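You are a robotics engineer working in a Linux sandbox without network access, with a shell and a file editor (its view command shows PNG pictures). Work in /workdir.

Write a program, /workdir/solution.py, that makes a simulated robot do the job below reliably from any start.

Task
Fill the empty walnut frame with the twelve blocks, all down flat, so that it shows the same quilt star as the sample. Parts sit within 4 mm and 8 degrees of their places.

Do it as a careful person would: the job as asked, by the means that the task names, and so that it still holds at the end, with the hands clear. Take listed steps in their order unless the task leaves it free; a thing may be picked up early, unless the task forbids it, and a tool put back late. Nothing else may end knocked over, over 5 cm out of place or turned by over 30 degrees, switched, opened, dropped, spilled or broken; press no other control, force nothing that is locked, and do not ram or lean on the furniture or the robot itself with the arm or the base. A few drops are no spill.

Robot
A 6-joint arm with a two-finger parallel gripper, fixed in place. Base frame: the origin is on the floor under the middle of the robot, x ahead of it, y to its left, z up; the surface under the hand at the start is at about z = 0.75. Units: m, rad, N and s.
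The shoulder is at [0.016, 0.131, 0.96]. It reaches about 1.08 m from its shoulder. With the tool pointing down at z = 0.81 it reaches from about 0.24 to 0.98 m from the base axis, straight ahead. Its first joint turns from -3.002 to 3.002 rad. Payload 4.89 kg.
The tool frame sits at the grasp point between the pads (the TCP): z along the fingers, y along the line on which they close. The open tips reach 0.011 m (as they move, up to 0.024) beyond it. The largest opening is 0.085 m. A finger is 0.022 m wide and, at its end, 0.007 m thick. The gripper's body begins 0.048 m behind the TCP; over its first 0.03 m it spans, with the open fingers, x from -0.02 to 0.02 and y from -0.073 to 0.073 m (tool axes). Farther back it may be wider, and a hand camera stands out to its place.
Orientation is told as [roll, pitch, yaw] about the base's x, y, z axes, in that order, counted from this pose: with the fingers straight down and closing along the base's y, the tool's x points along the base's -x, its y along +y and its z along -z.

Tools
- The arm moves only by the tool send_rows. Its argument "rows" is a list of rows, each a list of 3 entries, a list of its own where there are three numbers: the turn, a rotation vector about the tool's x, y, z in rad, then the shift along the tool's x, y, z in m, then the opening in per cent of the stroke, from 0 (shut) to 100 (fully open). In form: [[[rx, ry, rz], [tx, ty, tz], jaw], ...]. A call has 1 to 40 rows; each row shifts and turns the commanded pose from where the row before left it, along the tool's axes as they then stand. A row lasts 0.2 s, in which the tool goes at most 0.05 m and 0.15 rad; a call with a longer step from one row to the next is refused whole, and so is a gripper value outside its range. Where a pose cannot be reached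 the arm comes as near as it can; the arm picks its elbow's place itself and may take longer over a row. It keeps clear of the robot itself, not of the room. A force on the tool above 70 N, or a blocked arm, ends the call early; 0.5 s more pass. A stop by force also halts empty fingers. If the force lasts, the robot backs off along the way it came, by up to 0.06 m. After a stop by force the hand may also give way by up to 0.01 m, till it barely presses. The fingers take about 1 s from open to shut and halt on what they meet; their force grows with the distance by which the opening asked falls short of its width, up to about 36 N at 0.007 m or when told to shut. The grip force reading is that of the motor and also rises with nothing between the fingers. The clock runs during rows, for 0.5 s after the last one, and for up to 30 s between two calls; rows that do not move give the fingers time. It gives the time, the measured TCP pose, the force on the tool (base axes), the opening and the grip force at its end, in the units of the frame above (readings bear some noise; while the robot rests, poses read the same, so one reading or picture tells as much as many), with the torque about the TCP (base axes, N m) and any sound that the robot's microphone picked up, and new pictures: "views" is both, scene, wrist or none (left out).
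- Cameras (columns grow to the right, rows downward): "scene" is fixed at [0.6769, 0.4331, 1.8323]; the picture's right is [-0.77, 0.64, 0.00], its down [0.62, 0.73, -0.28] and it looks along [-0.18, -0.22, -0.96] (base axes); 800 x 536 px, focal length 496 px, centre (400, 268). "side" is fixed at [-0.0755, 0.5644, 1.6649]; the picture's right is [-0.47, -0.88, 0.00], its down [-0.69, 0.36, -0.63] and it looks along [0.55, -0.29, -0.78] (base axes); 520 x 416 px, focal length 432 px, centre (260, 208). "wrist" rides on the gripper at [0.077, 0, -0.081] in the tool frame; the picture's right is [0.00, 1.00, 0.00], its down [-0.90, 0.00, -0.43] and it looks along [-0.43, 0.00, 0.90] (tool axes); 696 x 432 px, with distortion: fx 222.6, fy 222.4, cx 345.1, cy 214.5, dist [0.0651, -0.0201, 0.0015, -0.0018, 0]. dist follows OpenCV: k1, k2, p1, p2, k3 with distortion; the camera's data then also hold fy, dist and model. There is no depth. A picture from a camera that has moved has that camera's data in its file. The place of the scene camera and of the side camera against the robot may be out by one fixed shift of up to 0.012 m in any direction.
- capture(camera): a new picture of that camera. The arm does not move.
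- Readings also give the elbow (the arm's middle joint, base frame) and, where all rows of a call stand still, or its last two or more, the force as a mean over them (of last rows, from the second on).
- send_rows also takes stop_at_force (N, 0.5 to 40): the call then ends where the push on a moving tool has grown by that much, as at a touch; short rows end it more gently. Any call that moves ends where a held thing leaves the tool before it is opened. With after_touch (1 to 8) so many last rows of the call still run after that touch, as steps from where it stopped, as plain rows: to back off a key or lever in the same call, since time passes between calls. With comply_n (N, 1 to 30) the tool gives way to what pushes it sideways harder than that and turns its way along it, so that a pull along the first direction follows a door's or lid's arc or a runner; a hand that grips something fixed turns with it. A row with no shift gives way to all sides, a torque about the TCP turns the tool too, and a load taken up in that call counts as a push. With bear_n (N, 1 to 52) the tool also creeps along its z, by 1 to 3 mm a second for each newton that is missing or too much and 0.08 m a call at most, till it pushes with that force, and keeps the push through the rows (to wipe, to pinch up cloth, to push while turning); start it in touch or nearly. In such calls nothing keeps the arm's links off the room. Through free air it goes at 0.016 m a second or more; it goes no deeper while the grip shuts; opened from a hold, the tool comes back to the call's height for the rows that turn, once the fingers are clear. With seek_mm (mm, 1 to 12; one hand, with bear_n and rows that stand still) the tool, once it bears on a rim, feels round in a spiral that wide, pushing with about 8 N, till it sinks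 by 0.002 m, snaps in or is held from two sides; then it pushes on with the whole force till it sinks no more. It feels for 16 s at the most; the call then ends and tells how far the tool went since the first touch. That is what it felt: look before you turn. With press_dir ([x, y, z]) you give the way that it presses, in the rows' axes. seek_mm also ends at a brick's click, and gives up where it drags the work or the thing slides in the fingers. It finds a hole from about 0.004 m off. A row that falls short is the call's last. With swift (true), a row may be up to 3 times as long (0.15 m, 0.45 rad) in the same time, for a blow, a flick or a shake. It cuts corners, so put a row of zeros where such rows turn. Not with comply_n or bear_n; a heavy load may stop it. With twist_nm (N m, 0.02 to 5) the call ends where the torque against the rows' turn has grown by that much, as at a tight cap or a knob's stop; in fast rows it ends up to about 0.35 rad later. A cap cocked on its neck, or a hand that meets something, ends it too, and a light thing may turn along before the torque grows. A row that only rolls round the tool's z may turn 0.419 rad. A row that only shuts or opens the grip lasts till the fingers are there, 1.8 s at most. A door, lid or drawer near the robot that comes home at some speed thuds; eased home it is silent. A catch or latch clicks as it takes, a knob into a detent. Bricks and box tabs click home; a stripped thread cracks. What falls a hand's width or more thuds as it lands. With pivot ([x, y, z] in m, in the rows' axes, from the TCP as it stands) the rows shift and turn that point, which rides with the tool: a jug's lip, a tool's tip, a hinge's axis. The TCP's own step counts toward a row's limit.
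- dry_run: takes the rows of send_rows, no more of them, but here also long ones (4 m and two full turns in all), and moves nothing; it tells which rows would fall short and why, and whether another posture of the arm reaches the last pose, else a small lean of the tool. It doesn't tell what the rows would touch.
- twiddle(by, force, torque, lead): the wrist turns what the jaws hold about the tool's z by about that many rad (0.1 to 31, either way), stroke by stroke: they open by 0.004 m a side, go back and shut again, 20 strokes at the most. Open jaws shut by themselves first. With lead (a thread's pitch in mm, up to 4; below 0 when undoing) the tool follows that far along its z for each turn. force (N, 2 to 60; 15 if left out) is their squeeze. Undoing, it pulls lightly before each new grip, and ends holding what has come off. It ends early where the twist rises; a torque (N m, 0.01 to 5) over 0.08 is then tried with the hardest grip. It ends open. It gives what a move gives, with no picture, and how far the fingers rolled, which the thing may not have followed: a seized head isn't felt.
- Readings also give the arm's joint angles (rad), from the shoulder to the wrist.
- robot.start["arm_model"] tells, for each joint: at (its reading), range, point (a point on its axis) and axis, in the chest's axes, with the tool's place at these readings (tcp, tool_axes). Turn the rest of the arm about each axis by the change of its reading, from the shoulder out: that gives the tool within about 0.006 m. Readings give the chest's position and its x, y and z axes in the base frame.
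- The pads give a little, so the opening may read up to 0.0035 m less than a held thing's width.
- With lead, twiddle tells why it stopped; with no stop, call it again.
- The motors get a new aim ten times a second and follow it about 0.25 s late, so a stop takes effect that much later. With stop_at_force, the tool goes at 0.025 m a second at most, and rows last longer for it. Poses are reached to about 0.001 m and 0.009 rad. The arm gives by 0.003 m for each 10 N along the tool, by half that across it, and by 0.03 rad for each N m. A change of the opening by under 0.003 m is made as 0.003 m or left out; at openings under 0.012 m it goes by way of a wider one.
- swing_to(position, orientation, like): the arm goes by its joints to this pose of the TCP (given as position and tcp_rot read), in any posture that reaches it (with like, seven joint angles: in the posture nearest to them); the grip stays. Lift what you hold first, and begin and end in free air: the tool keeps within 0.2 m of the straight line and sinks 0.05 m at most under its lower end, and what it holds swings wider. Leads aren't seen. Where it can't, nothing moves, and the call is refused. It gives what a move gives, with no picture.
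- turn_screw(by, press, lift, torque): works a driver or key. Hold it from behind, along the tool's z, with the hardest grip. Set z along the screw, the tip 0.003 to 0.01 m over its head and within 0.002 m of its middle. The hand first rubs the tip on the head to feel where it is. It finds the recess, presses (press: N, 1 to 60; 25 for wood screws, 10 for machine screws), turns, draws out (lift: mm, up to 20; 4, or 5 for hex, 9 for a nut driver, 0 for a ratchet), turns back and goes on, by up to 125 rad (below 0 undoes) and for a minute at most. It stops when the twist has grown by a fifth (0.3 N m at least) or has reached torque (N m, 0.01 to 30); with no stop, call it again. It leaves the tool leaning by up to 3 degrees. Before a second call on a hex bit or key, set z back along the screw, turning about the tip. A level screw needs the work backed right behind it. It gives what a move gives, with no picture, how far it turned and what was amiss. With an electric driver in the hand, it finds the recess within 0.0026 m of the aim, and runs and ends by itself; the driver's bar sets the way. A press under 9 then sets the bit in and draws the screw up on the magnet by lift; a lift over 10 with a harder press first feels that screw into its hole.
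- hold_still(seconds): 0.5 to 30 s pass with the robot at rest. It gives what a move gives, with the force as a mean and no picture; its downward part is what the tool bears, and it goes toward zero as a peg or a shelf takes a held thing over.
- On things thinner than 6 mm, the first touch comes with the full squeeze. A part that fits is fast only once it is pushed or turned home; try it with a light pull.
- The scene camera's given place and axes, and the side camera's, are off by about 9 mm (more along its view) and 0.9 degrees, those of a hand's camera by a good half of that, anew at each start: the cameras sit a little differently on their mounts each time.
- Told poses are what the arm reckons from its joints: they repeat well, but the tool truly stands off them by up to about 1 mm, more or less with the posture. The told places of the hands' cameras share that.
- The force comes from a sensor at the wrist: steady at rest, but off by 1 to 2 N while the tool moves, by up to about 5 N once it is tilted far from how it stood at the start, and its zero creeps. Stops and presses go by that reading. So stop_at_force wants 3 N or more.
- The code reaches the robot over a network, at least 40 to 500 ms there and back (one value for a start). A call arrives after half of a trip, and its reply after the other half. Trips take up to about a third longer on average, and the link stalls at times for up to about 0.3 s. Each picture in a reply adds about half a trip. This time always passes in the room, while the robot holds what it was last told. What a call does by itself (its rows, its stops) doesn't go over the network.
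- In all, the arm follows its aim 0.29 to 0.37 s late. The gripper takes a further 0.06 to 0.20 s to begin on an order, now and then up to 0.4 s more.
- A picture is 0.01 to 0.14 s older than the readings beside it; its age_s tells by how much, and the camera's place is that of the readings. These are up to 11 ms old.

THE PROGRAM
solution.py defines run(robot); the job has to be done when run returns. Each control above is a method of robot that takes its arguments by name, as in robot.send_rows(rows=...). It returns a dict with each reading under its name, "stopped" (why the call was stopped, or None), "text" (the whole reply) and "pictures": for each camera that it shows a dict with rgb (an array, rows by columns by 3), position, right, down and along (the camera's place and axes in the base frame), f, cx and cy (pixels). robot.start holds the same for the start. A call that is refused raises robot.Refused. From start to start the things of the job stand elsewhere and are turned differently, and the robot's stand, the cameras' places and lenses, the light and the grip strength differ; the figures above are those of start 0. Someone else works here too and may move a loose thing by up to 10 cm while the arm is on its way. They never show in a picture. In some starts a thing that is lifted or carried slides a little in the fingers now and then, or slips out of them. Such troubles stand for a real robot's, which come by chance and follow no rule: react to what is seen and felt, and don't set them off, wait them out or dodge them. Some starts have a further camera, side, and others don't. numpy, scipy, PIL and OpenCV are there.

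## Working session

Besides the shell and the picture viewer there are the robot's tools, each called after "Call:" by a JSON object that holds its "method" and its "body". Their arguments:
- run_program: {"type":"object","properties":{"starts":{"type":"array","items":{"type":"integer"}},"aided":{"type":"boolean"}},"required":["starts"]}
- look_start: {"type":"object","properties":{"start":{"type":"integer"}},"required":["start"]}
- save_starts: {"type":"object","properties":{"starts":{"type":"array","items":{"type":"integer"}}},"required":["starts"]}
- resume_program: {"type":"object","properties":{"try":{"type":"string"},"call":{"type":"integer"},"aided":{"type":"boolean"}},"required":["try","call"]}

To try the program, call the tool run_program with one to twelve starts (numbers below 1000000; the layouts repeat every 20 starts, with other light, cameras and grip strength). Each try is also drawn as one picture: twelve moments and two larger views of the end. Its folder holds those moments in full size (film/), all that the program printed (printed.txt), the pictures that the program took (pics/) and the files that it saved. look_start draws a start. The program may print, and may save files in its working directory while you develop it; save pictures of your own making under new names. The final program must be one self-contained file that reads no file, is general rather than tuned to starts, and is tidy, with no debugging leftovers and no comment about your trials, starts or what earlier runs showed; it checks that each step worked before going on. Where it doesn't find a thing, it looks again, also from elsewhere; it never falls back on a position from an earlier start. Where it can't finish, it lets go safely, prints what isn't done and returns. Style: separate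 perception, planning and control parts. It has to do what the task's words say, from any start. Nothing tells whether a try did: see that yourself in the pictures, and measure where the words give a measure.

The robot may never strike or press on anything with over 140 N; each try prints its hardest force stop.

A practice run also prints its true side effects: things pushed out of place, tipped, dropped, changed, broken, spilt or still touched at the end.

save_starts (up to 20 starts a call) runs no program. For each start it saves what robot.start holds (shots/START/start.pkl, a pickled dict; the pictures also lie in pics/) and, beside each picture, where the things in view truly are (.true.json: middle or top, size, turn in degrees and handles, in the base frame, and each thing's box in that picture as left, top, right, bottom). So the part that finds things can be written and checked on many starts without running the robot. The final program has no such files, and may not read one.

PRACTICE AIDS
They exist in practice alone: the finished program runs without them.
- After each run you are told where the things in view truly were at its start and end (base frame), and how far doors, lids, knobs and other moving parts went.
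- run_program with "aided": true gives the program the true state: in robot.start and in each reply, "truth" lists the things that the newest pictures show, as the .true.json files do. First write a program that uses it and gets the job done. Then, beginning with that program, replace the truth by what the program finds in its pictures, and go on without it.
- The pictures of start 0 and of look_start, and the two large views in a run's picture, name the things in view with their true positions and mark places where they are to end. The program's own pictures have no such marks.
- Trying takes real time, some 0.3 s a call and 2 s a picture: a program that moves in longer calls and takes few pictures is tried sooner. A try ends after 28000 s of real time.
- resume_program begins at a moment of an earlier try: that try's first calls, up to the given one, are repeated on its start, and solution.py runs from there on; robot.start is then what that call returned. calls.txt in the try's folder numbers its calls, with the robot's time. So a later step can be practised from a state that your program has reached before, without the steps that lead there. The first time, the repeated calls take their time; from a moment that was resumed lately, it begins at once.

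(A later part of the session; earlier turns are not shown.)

View /workdir/dev/ms0.png

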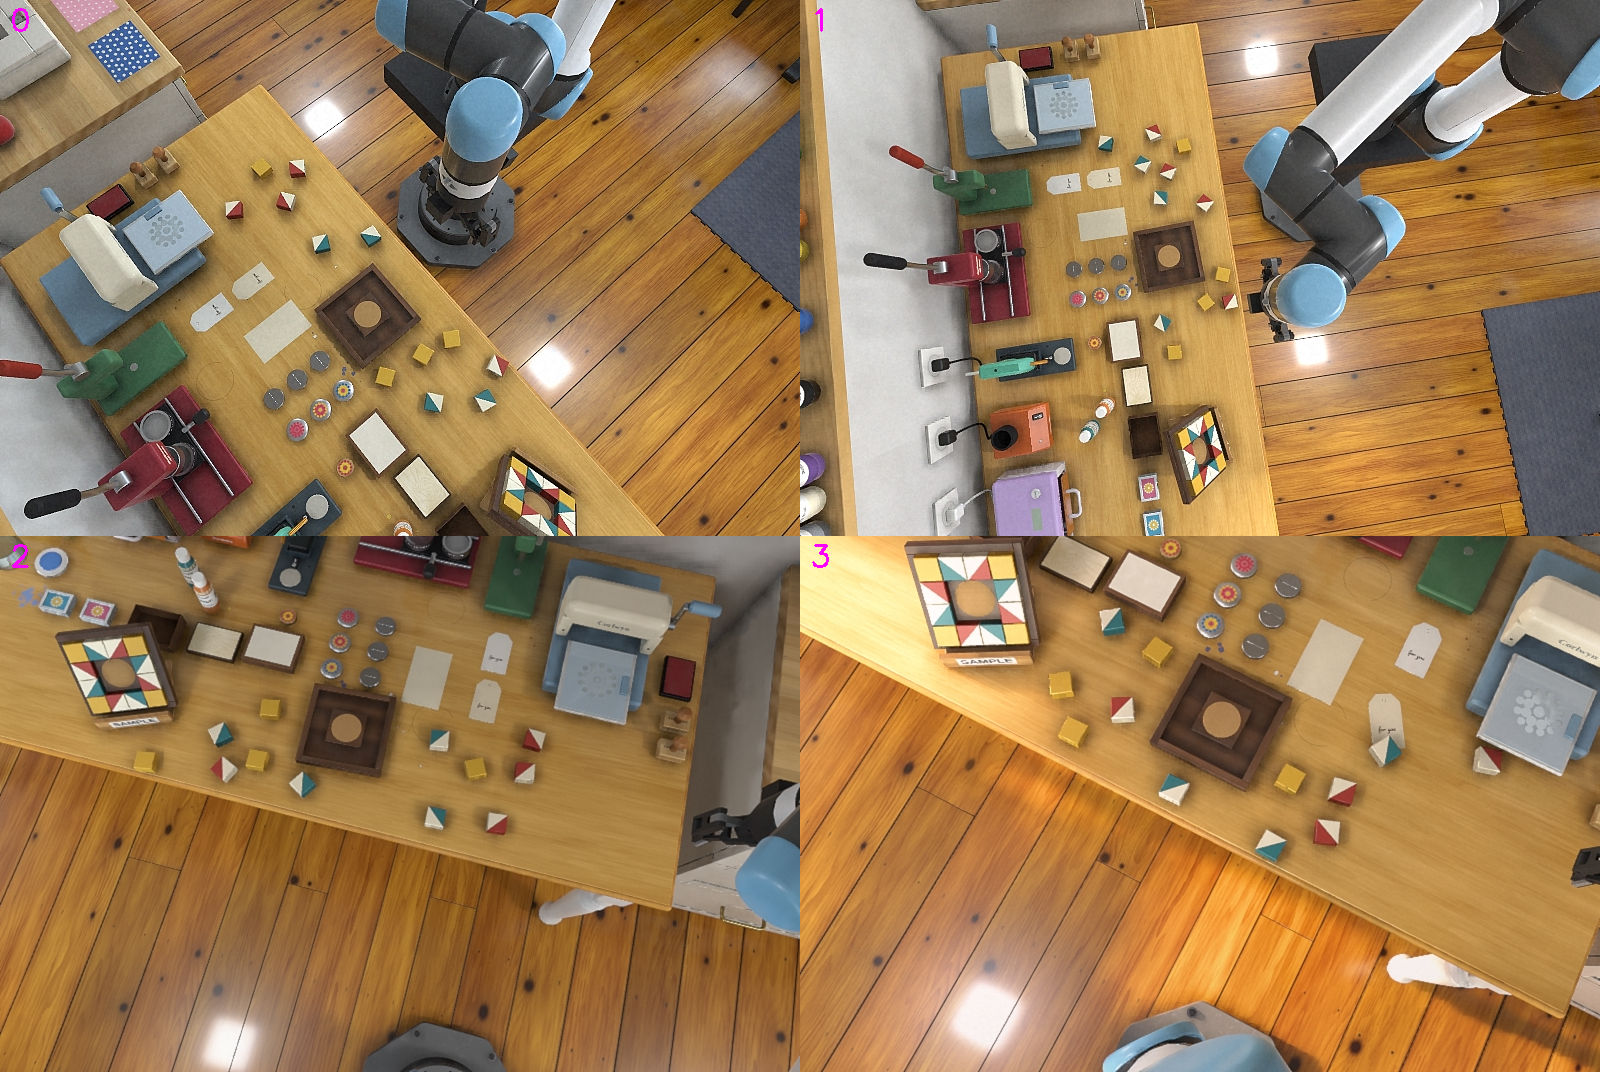

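View /workdir/dev/mw0.png

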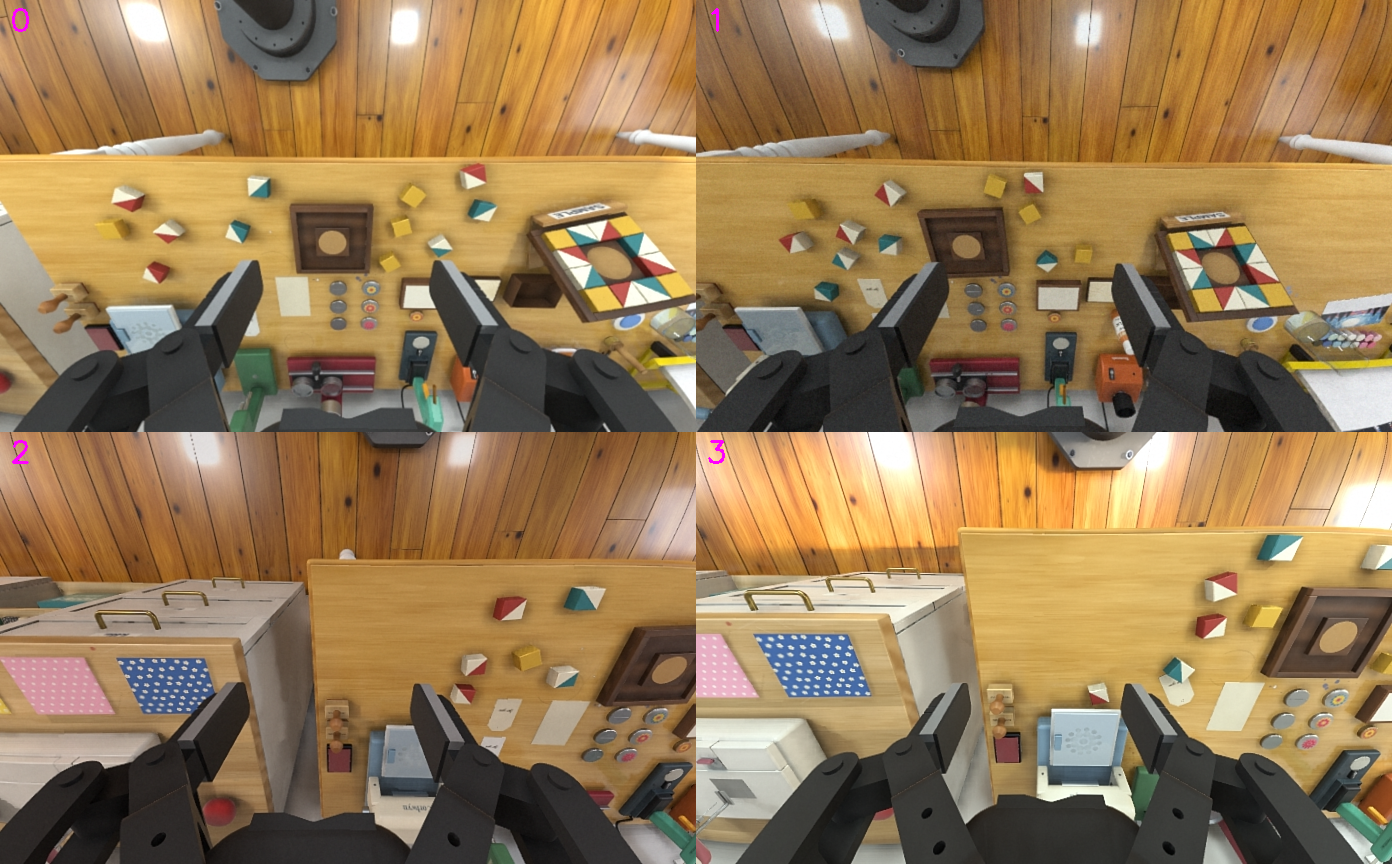

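View /workdir/dev/ms1.png

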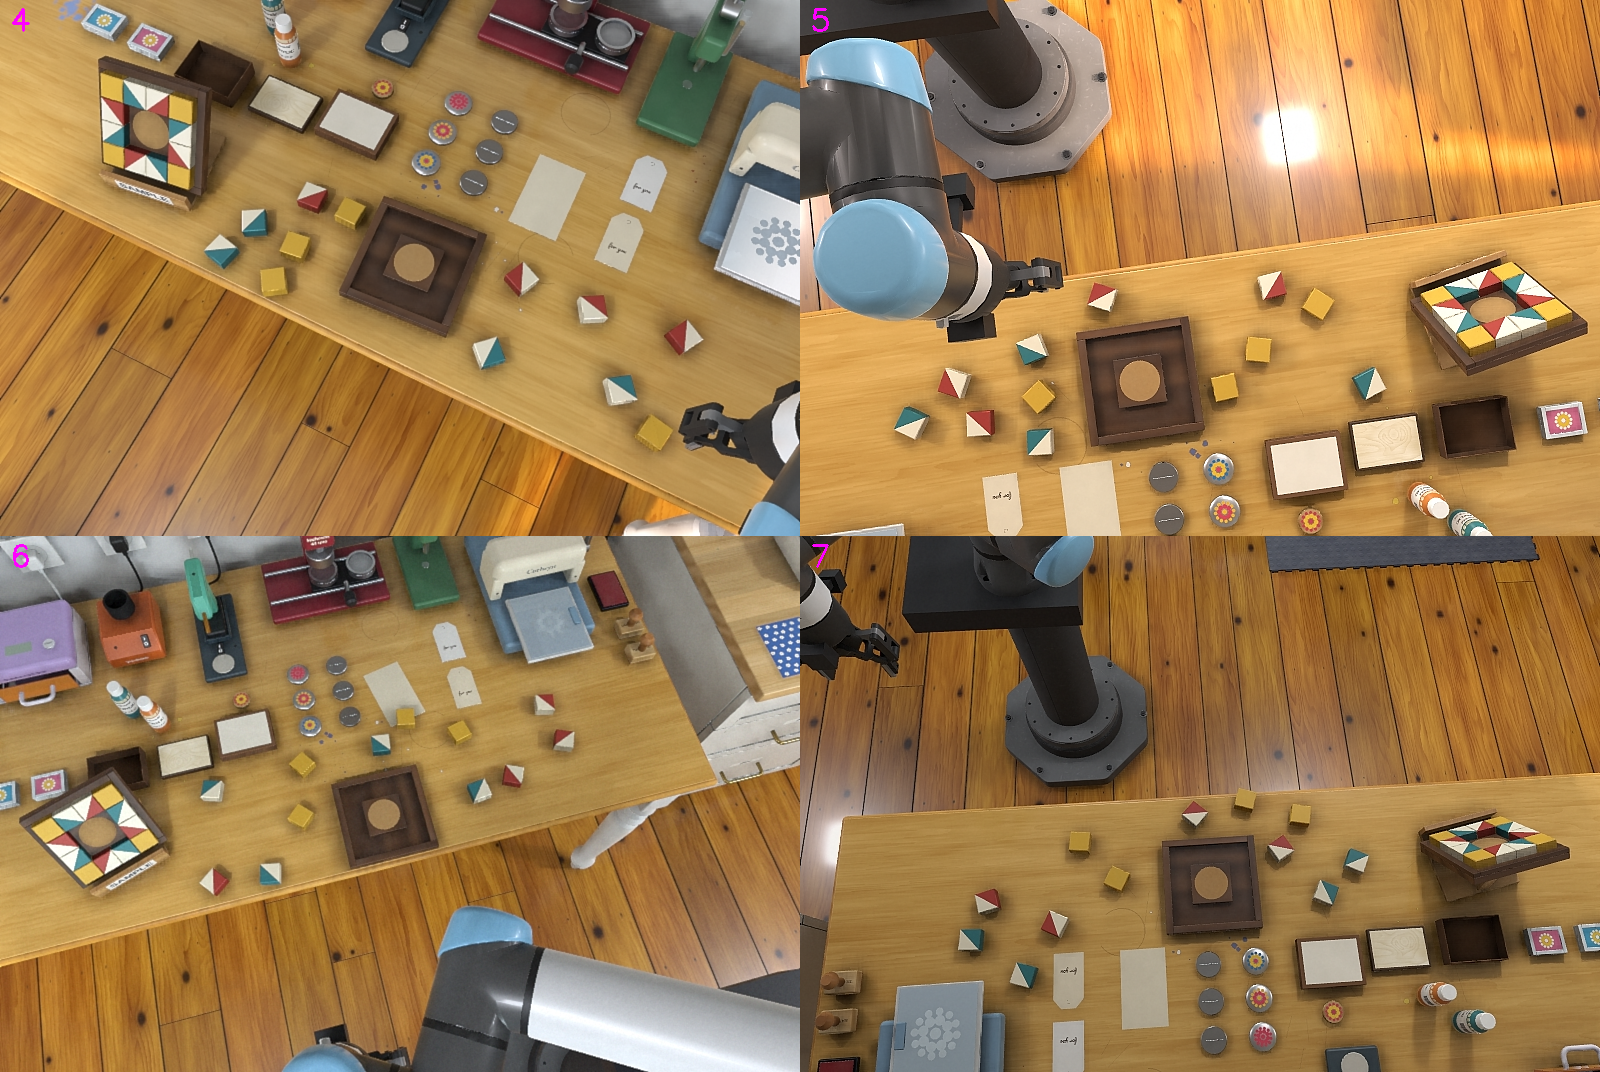

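View /workdir/dev/ms2.png

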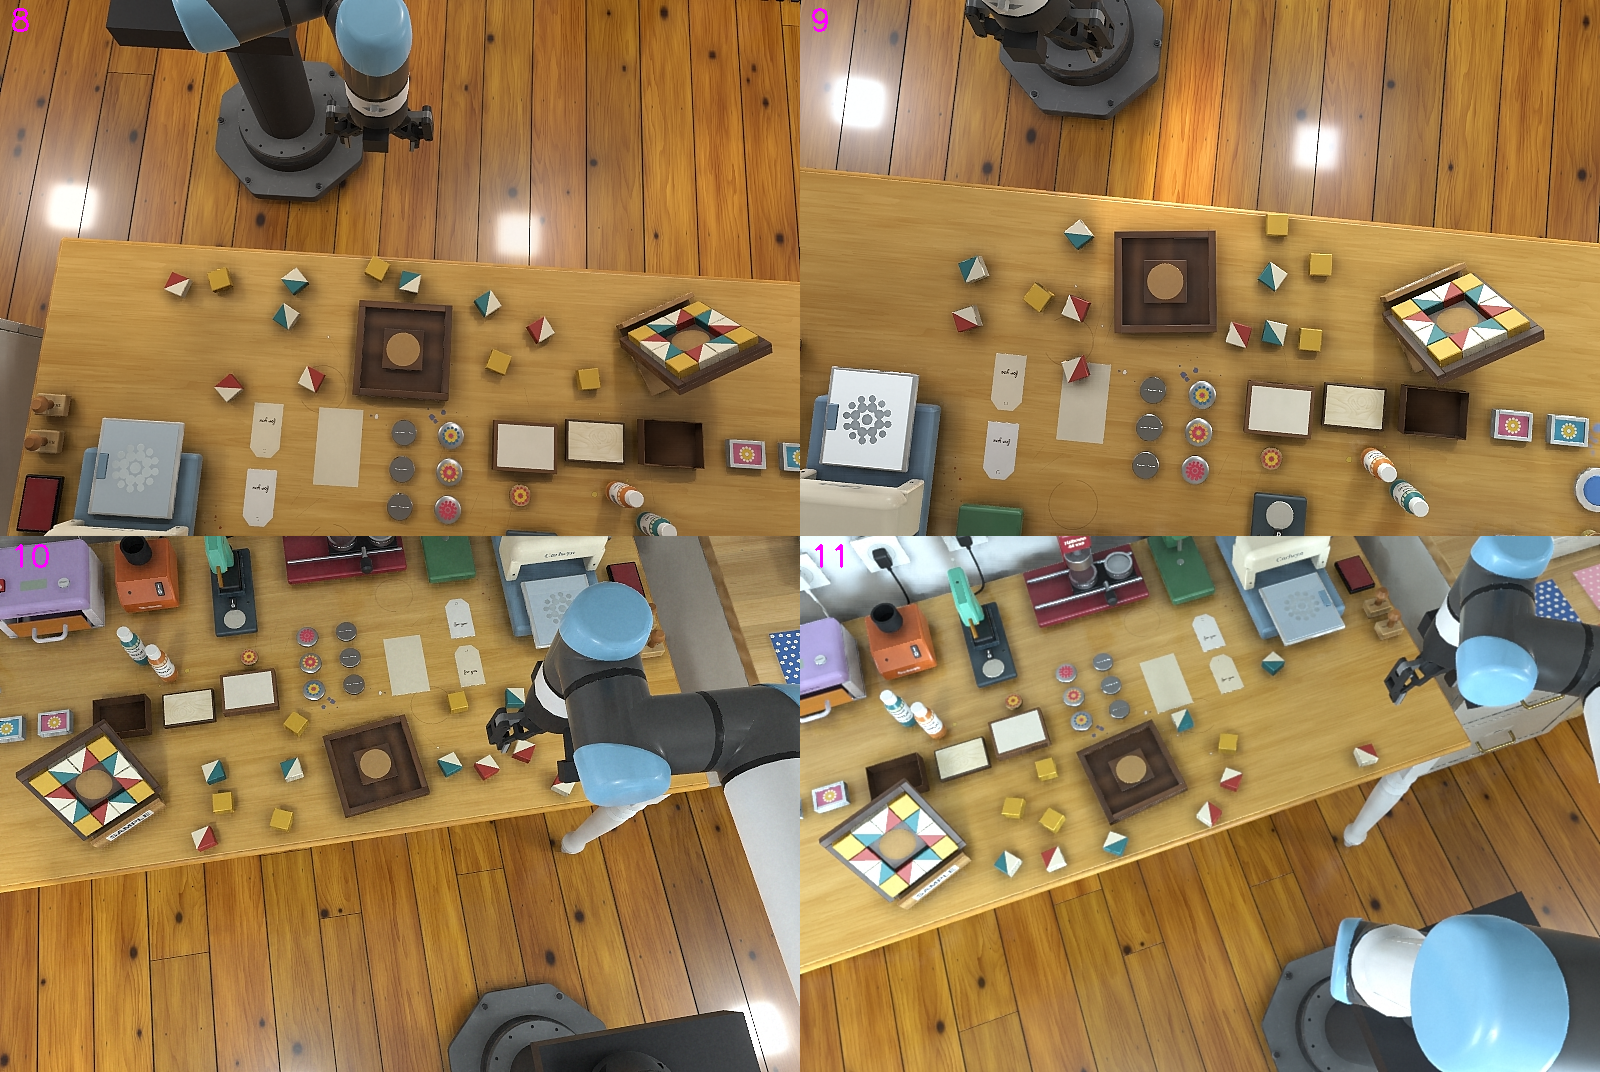

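View /workdir/dev/ms3.png

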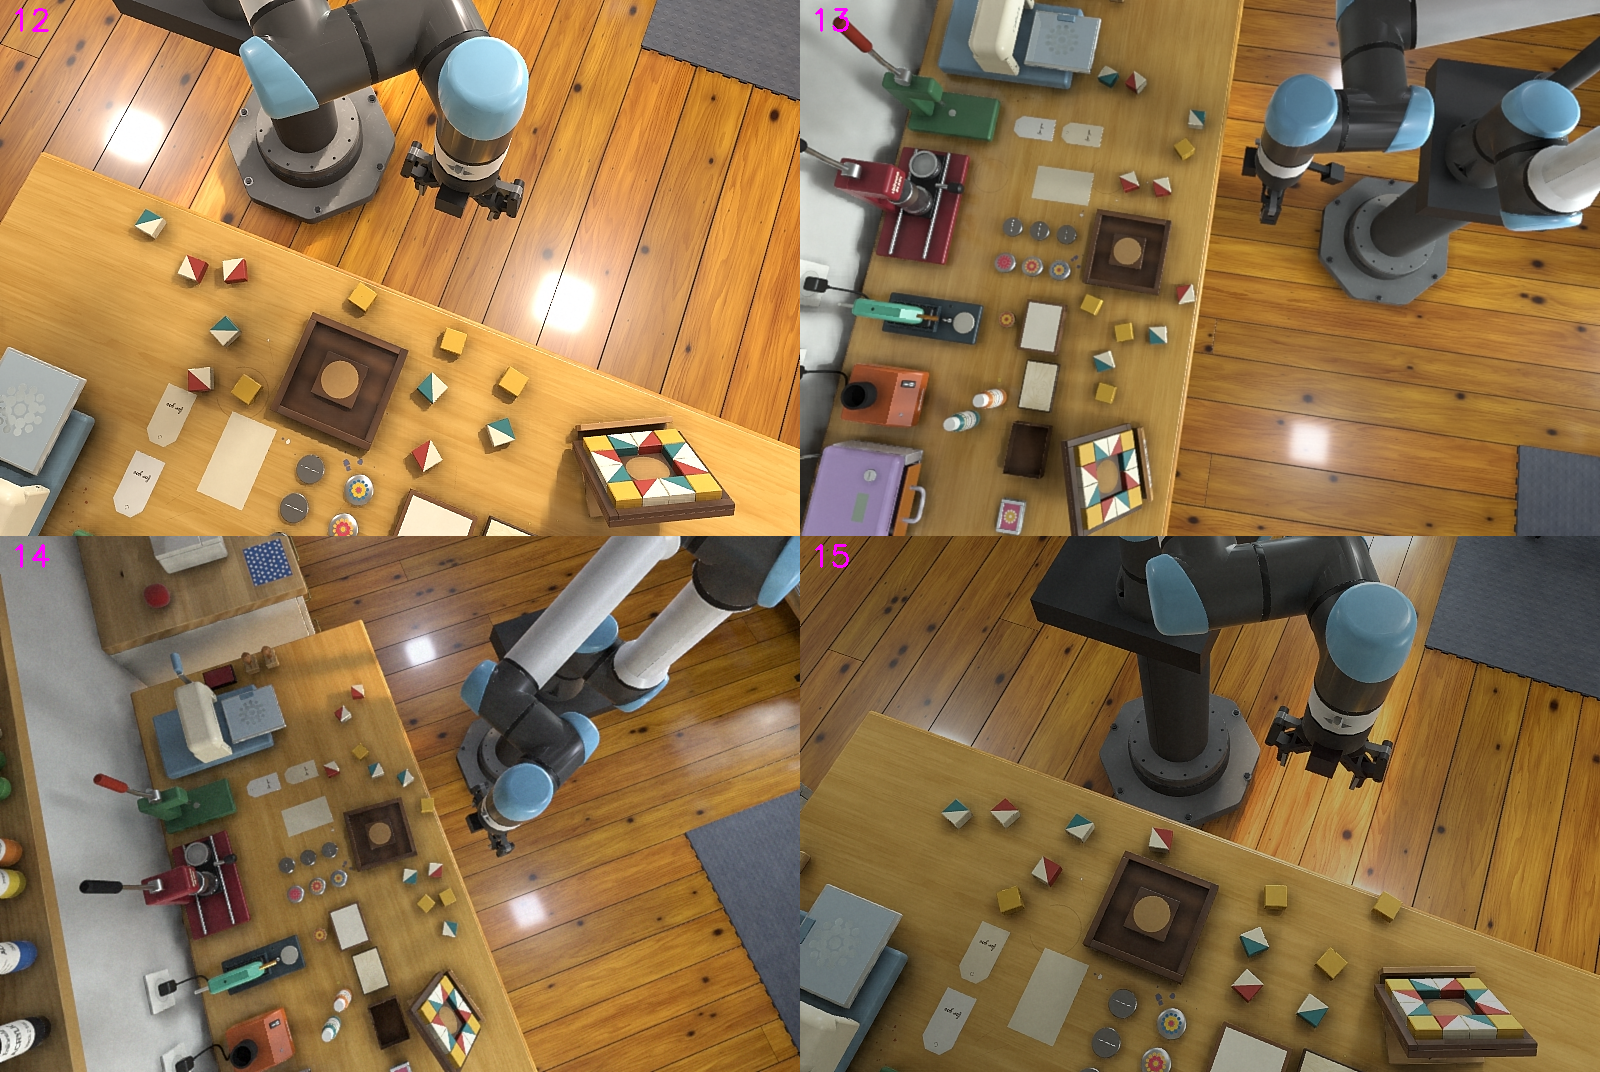

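View /workdir/dev/ms4.png

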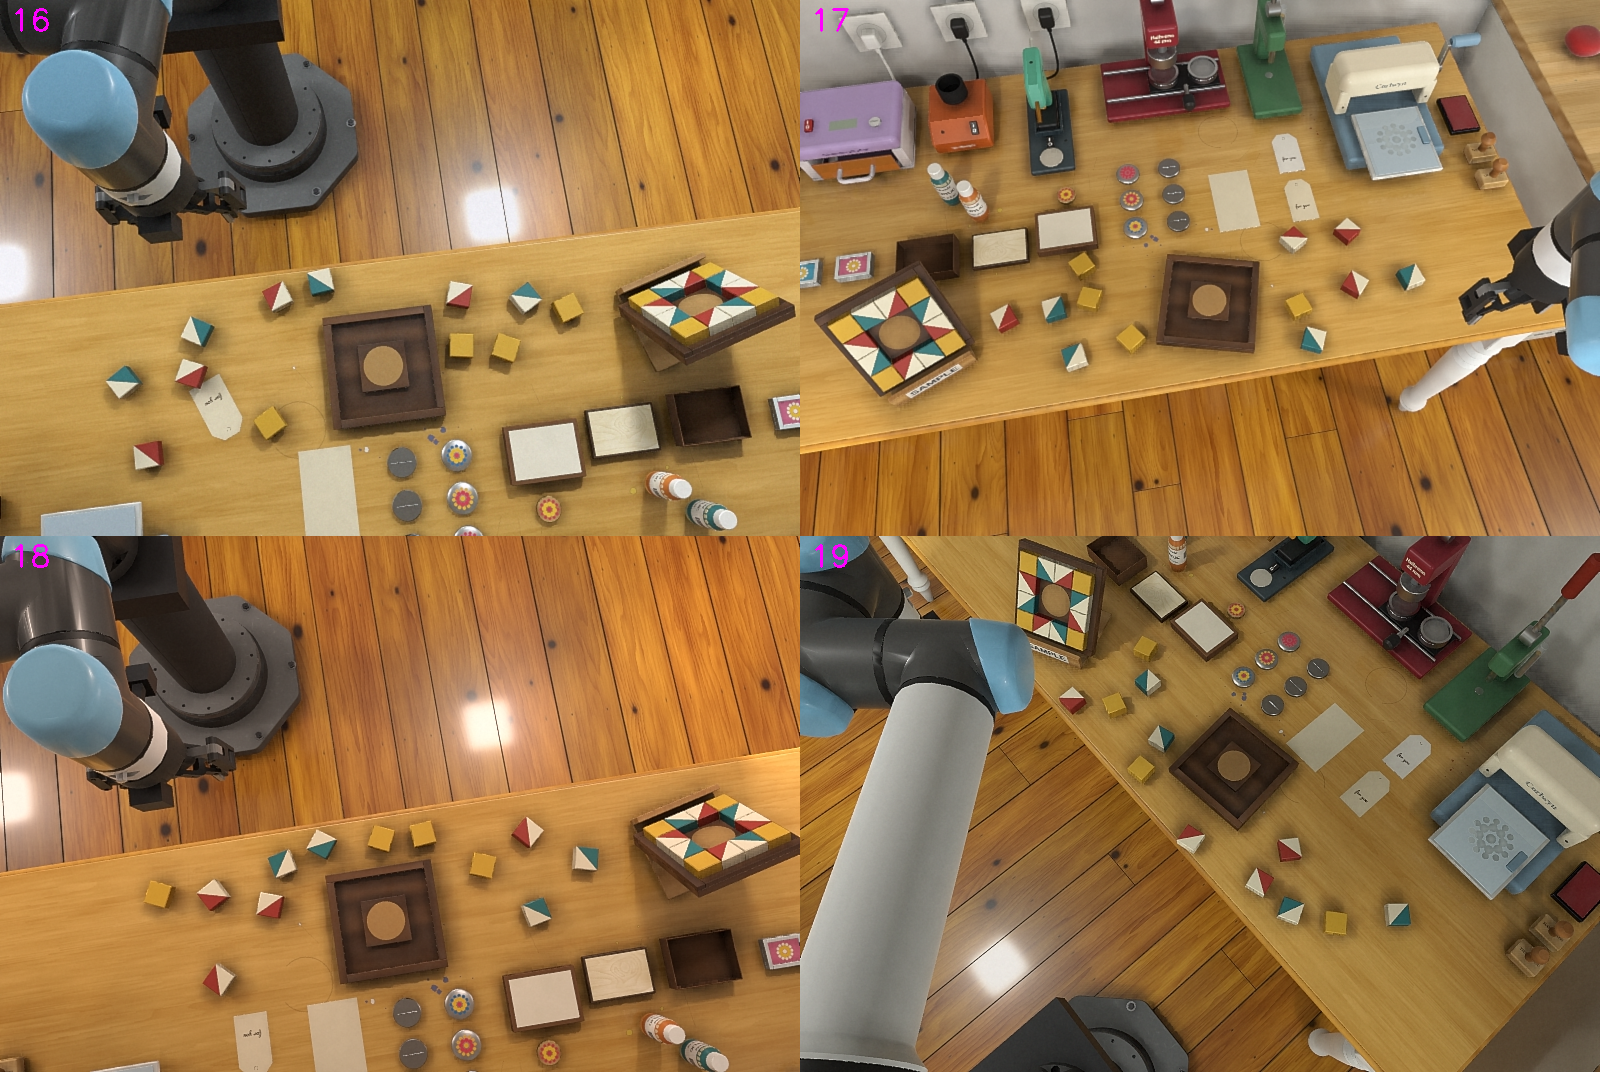

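```bash
cd /workdir; cat > dev/crop.py <<'E'
import pickle, numpy as np, cv2
def g(s,c): return pickle.load(open(f'shots/{s}/start.pkl','rb'))['pictures'][c]['rgb']
L=[g(3,'scene')[0:150,90:250],g(5,'scene')[240:390,600:800],g(5,'scene')[305:455,260:420],g(12,'scene')[305:455,260:420],g(12,'scene')[386:536,560:740],g(17,'scene')[255:405,10:180]]
L=[cv2.resize(x,(int(x.shape[1]*3.2),480),interpolation=cv2.INTER_CUBIC) for x in L]
r1=np.hstack(L[:3]);r2=np.hstack(L[3:]);w=min(r1.shape[1],r2.shape[1])
cv2.imwrite('dev/c.png',np.vstack([r1[:,:w],r2[:,:w]])[...,::-1])
E
python3 dev/crop.py; grep -h -o '"name": "finished sample[^}]*}' shots/*/pics/*.true.json; cat shots/*/pics/*.true.json | grep -o '"name": "[^"]*"' | sort | uniq -c
```

```text
"name": "finished sample", "centre": [0.618, 0.677, 0.827], "size": [0.164, 0.135, 0.155], "yaw": -68.0, "tilt": 0, "foot_top_z": [0.75, 0.905], "box": [574, 430, 738, 528]}
"name": "finished sample", "centre": [0.618, 0.677, 0.827], "size": [0.164, 0.135, 0.155], "yaw": -68.0, "tilt": 0, "foot_top_z": [0.75, 0.905], "box": [181, 9, 248, 98]}
"name": "finished sample", "centre": [0.618, 0.677, 0.827], "size": [0.164, 0.135, 0.155], "yaw": -68.0, "tilt": 0, "foot_top_z": [0.75, 0.905], "box": [447, 217, 629, 357]}
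"name": "finished sample", "centre": [0.578, 0.677, 0.827], "size": [0.164, 0.135, 0.155], "yaw": -64.0, "tilt": 0, "foot_top_z": [0.75, 0.905], "box": [215, 2, 312, 134]}
"name": "finished sample", "centre": [0.578, 0.677, 0.827], "size": [0.164, 0.135, 0.155], "yaw": -64.0, "tilt": 0, "foot_top_z": [0.75, 0.905], "box": [229, 114, 283, 177]}
"name": "finished sample", "centre": [0.578, 0.677, 0.827], "size": [0.164, 0.135, 0.155], "yaw": -64.0, "tilt": 0, "foot_top_z": [0.75, 0.905], "box": [396, 243, 518, 378]}
      3 "name": "badge back"
      6 "name": "badge front"
    240 "name": "corner block"
      6 "name": "finished sample"
      3 "name": "gift box lid"
      9 "name": "gift tag"
      6 "name": "handmade stamp"
      3 "name": "plain card"
      9 "name": "roller embosser folder"
      3 "name": "roller embosser plate"
    480 "name": "star point block"
     12 "name": "thank you stamp"
     60 "name": "walnut frame"
```

View /workdir/dev/c.png

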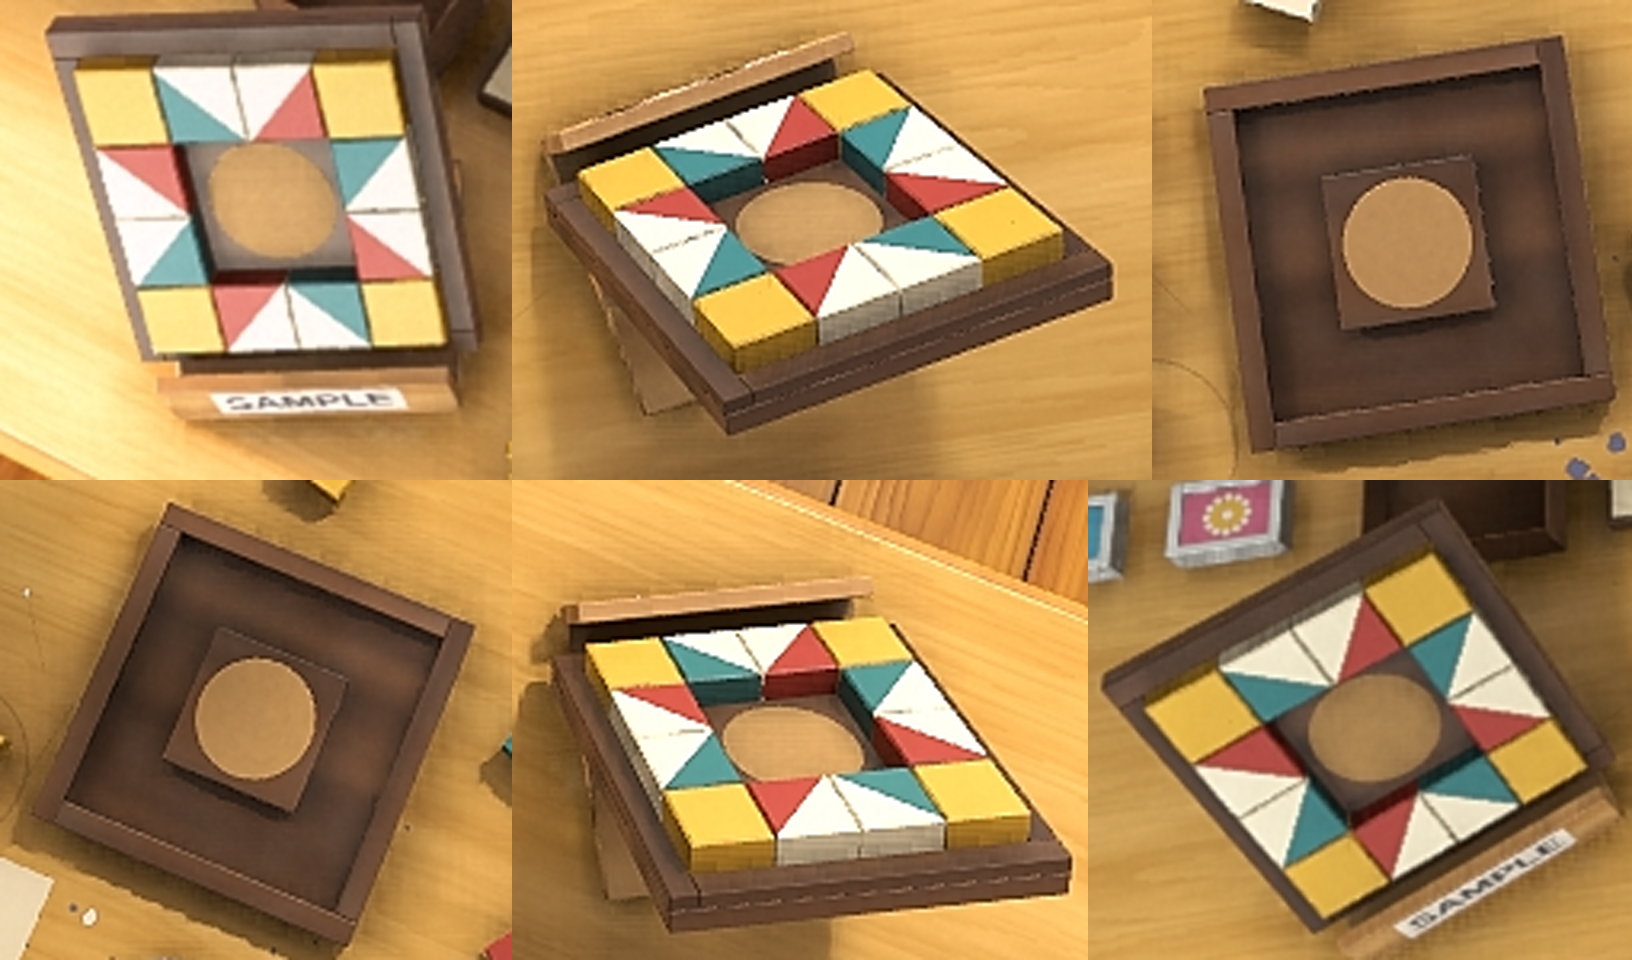

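```bash
cd /workdir; cat > solution.py <<'E'
import numpy as np, pickle
from scipy.spatial.transform import Rotation as Rot
R0=np.diag([-1.,1,-1])
def ori(yaw,pitch=0,roll=0): return Rot.from_euler('xyz',[roll,pitch,yaw]).as_matrix()@R0
class Arm:
    def __init__(s,robot):
        s.r=robot; s.last=robot.start; s.jaw=100; s.log=[]
    @property
    def p(s): return np.array(s.last['position'])
    @property
    def R(s):
        a=s.last['tcp_rot']; return ori(a[2],a[1],a[0])
    def move(s,p,R=None,jaw=None,step=0.04,hold=0,tag='',**kw):
        if jaw is not None: s.jaw=jaw
        p=np.array(p,float); R=s.R if R is None else R
        rv=Rot.from_matrix(s.R.T@R).as_rotvec(); d=p-s.p
        n=int(max(1,np.ceil(np.linalg.norm(d)/step),np.ceil(np.linalg.norm(rv)/0.14)))
        rows=[];Rc=s.R
        for i in range(n):
            rows.append([list(map(float,rv/n)),list(map(float,Rc.T@d/n)),s.jaw]); Rc=Rc@Rot.from_rotvec(rv/n).as_matrix()
        rows+=[[[0,0,0],[0,0,0],s.jaw]]*hold
        s.last=s.r.send_rows(rows=rows,**kw)
        l=s.last
        print(tag,'err mm',np.round((s.p-p)*1e3,2),'rot err',np.round(Rot.from_matrix(R.T@s.R).as_rotvec(),4),'pos',l['position'],'F',l['force'],'w',l['gripper_width'],l['grip_force'],l['stopped'],'t',l['time'],'q',l['joint angles'])
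        s.log.append((tag,l))
        return l
def run(robot):
    a=Arm(robot)
    T=robot.start['truth']
    print(T)
    th=T['things'] if isinstance(T,dict) else T
    fr=[t for t in th if t['name']=='walnut frame'][0]
    c=np.array(fr['centre'][:2])
    def P(x,y,z): return [c[0]+x,c[1]+y,z]
    a.move(P(0.03,0,0.98),ori(0),views='wrist',hold=2,tag='v')
    print(a.last['text']); print(a.last.keys())
    for yaw in (0,1.57,3.0,1.57,0,-1.57,-2.4,-1.0):
        for z in (0.87,0.81):
            a.move(P(0.05*np.cos(yaw),0.05*np.sin(yaw),z),ori(yaw),views='wrist',hold=2,tag='v')
    a.move(P(0.03,0,0.87),ori(0,0.4),views='wrist',hold=2,tag='v')
    a.move(P(0.03,0,0.87),ori(0,-0.3),views='wrist',hold=2,tag='v')
    a.move(P(0.03,0,0.87),ori(0,0,0.4),views='wrist',hold=2,tag='v')
    a.move(P(0.03,0,0.87),ori(0,0,-0.4),views='wrist',hold=2,tag='v')
    a.move(P(0,0,0.83),ori(0),jaw=0,hold=4,views='wrist',tag='shut')
    for n,(x,y) in dict(centre=(0,0),floor=(0.052,0),wall=(0.076,0),table=(-0.11,0)).items():
        a.move(P(x,y,0.805),ori(0),tag='above '+n)
        a.move(P(x,y,0.765),ori(0),step=0.002,stop_at_force=3,tag='touch '+n)
        l=robot.hold_still(seconds=0.5); print(l['position'],l['force']); a.last=l
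        a.move(P(x,y,0.805),ori(0),tag='up')
    for jaw in (40,55,100):
        a.move(P(-0.11,0,0.785),ori(0),jaw=jaw,hold=4,tag='above')
        a.move(P(-0.11,0,0.75),ori(0),step=0.002,stop_at_force=3,tag='touch %d'%jaw)
        l=robot.hold_still(seconds=0.5); print(l['position'],l['force']); a.last=l
        a.move(P(-0.11,0,0.79),ori(0),tag='up')
    a.move(P(-0.11,0,0.9),ori(0),tag='up')
    pickle.dump(a.log,open('log.pkl','wb'))
E
```

```text
(no output)
```

Call:
{"method": "run_program", "body": {"starts": [0], "aided": true}}

```text
start 0: the program ran to its end; ended at 118 s after 51 calls; force stops 0; side effects: none; picture: runs/002_start0/film.png
truly, at the start (base frame, m): walnut frame middle [0.58, 0.23, 0.76], turned -90.0 degrees; corner block middle [0.635, 0.356, 0.761], turned -146.0 degrees; star point block middle [0.509, 0.525, 0.761], turned -12.0 degrees; star point block middle [0.66, -0.156, 0.761], turned -122.0 degrees; corner block middle [0.545, 0.372, 0.761], turned 19.0 degrees; star point block middle [0.558, 0.037, 0.761], turned -116.0 degrees; star point block middle [0.556, -0.097, 0.761], turned 126.0 degrees; corner block middle [0.55, -0.201, 0.761], turned -176.0 degrees; star point block middle [0.461, 0.095, 0.761], turned 174.0 degrees; star point block middle [0.44, 0.491, 0.761], turned -69.0 degrees; corner block middle [0.478, 0.387, 0.761], turned 57.0 degrees; star point block middle [0.592, 0.46, 0.761], turned 129.0 degrees; star point block middle [0.486, -0.147, 0.761], turned 147.0 degrees
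truly, at the end (base frame, m): walnut frame middle [0.58, 0.23, 0.76], turned -90.0 degrees; corner block middle [0.635, 0.356, 0.761], turned -146.0 degrees; star point block middle [0.509, 0.525, 0.761], turned -12.0 degrees; star point block middle [0.66, -0.156, 0.761], turned -122.0 degrees; corner block middle [0.545, 0.372, 0.761], turned 19.0 degrees; star point block middle [0.558, 0.037, 0.761], turned -116.0 degrees; star point block middle [0.556, -0.097, 0.761], turned 126.0 degrees; corner block middle [0.55, -0.201, 0.761], turned -176.0 degrees; star point block middle [0.461, 0.095, 0.761], turned 174.0 degrees; star point block middle [0.44, 0.491, 0.761], turned -69.0 degrees; corner block middle [0.478, 0.387, 0.761], turned 57.0 degrees; star point block middle [0.592, 0.46, 0.761], turned 129.0 degrees; star point block middle [0.486, -0.147, 0.761], turned 147.0 degrees; badge back middle [0.72, 0.24, 0.753], turned -90.0 degrees; badge front middle [0.72, 0.32, 0.754], turned -90.0 degrees; plain card middle [0.75, 0.13, 0.75], turned -90.0 degrees
.23, 0.8052] F [-0.2, -0.3, -0.1] w 0.0 28.1 None t 92.0 q [0.222, 0.293, 0.0, 2.231, 2.527, 1.571, 0.225]
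above err mm [ 0.1  0.1 -0.2] rot err [-0.    -0.002 -0.005] pos [0.4701, 0.2301, 0.7848] F [0.0, 0.0, 0.6] w 0.034 0.1 None t 94.1 q [0.222, 0.346, 0.0, 2.241, 2.588, 1.571, 0.216]
touch 40 err mm [-0.2  0.1 23.2] rot err [-0.    -0.002 -0.005] pos [0.4698, 0.2301, 0.7732] F [0.1, -0.1, 1.1] w 0.034 0.1 stopped in row 8: the force on the tool changed by as much as was asked; the commanded pose now lies on the row's line, as far along as the tool got t 96.7 q [0.223, 0.375, 0.0, 2.246, 2.623, 1.571, 0.216]
[0.4698, 0.2301, 0.7732] [0.4, -0.2, 0.7]
up err mm [ 0.7 -0.5  0.5] rot err [ 0.    -0.002  0.004] pos [0.4707, 0.2295, 0.7905] F [-0.1, -0.3, -0.1] w 0.034 0.1 None t 99.5 q [0.22, 0.332, 0.0, 2.238, 2.573, 1.571, 0.223]
above err mm [-0.4  0.1 -0.1] rot err [ 0.    -0.002  0.004] pos [0.4696, 0.2301, 0.7849] F [-0.1, 0.0, 0.3] w 0.0467 0.0 None t 101.6 q [0.223, 0.344, 0.0, 2.241, 2.588, 1.571, 0.225]
touch 55 err mm [-0.1  0.4 21.9] rot err [-0.005  0.005 -0.005] pos [0.4699, 0.2304, 0.7719] F [-0.6, 0.2, 0.9] w 0.0467 0.1 stopped in row 9: the force on the tool changed by as much as was asked; the commanded pose now lies on the row's line, as far along as the tool got t 104.3 q [0.22, 0.379, 0.0, 2.244, 2.62, 1.566, 0.213]
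[0.4699, 0.2303, 0.7719] [-0.2, 0.1, 0.8]
up err mm [-0.1  0.2  0.1] rot err [0.005 0.    0.003] pos [0.4699, 0.2302, 0.7901] F [0.1, 0.0, 0.0] w 0.0467 0.1 None t 107.0 q [0.225, 0.333, 0.0, 2.236, 2.569, 1.576, 0.229]
above err mm [ 0.4 -0.3 -0.4] rot err [ 0.    -0.002  0.004] pos [0.4704, 0.2297, 0.7846] F [0.0, 0.0, 0.4] w 0.0848 0.2 None t 109.0 q [0.222, 0.346, 0.0, 2.241, 2.59, 1.571, 0.225]
touch 100 err mm [ 0.3 -0.2 11. ] rot err [ 0.    -0.002  0.004] pos [0.4703, 0.2298, 0.761] F [-0.2, 0.1, 1.1] w 0.0848 0.7 stopped in row 14: the force on the tool changed by as much as was asked; the commanded pose now lies on the row's line, as far along as the tool got t 112.9 q [0.222, 0.408, 0.0, 2.251, 2.66, 1.571, 0.225]
[0.4703, 0.2298, 0.761] [-0.1, -0.1, 0.8]
up err mm [-0.2  0.6  0.6] rot err [ 0.     0.005 -0.007] pos [0.4698, 0.2306, 0.7906] F [-0.4, -0.1, 0.3] w 0.0848 0.2 None t 115.6 q [0.222, 0.332, 0.0, 2.234, 2.562, 1.569, 0.216]
up err mm [-0.3 -0.6 -0.7] rot err [-0.002  0.002  0.004] pos [0.4697, 0.2294, 0.8993] F [-0.6, -0.1, -0.3] w 0.0848 0.0 None t 117.4 q [0.22, 0.098, 0.0, 2.136, 2.234, 1.569, 0.223]
```

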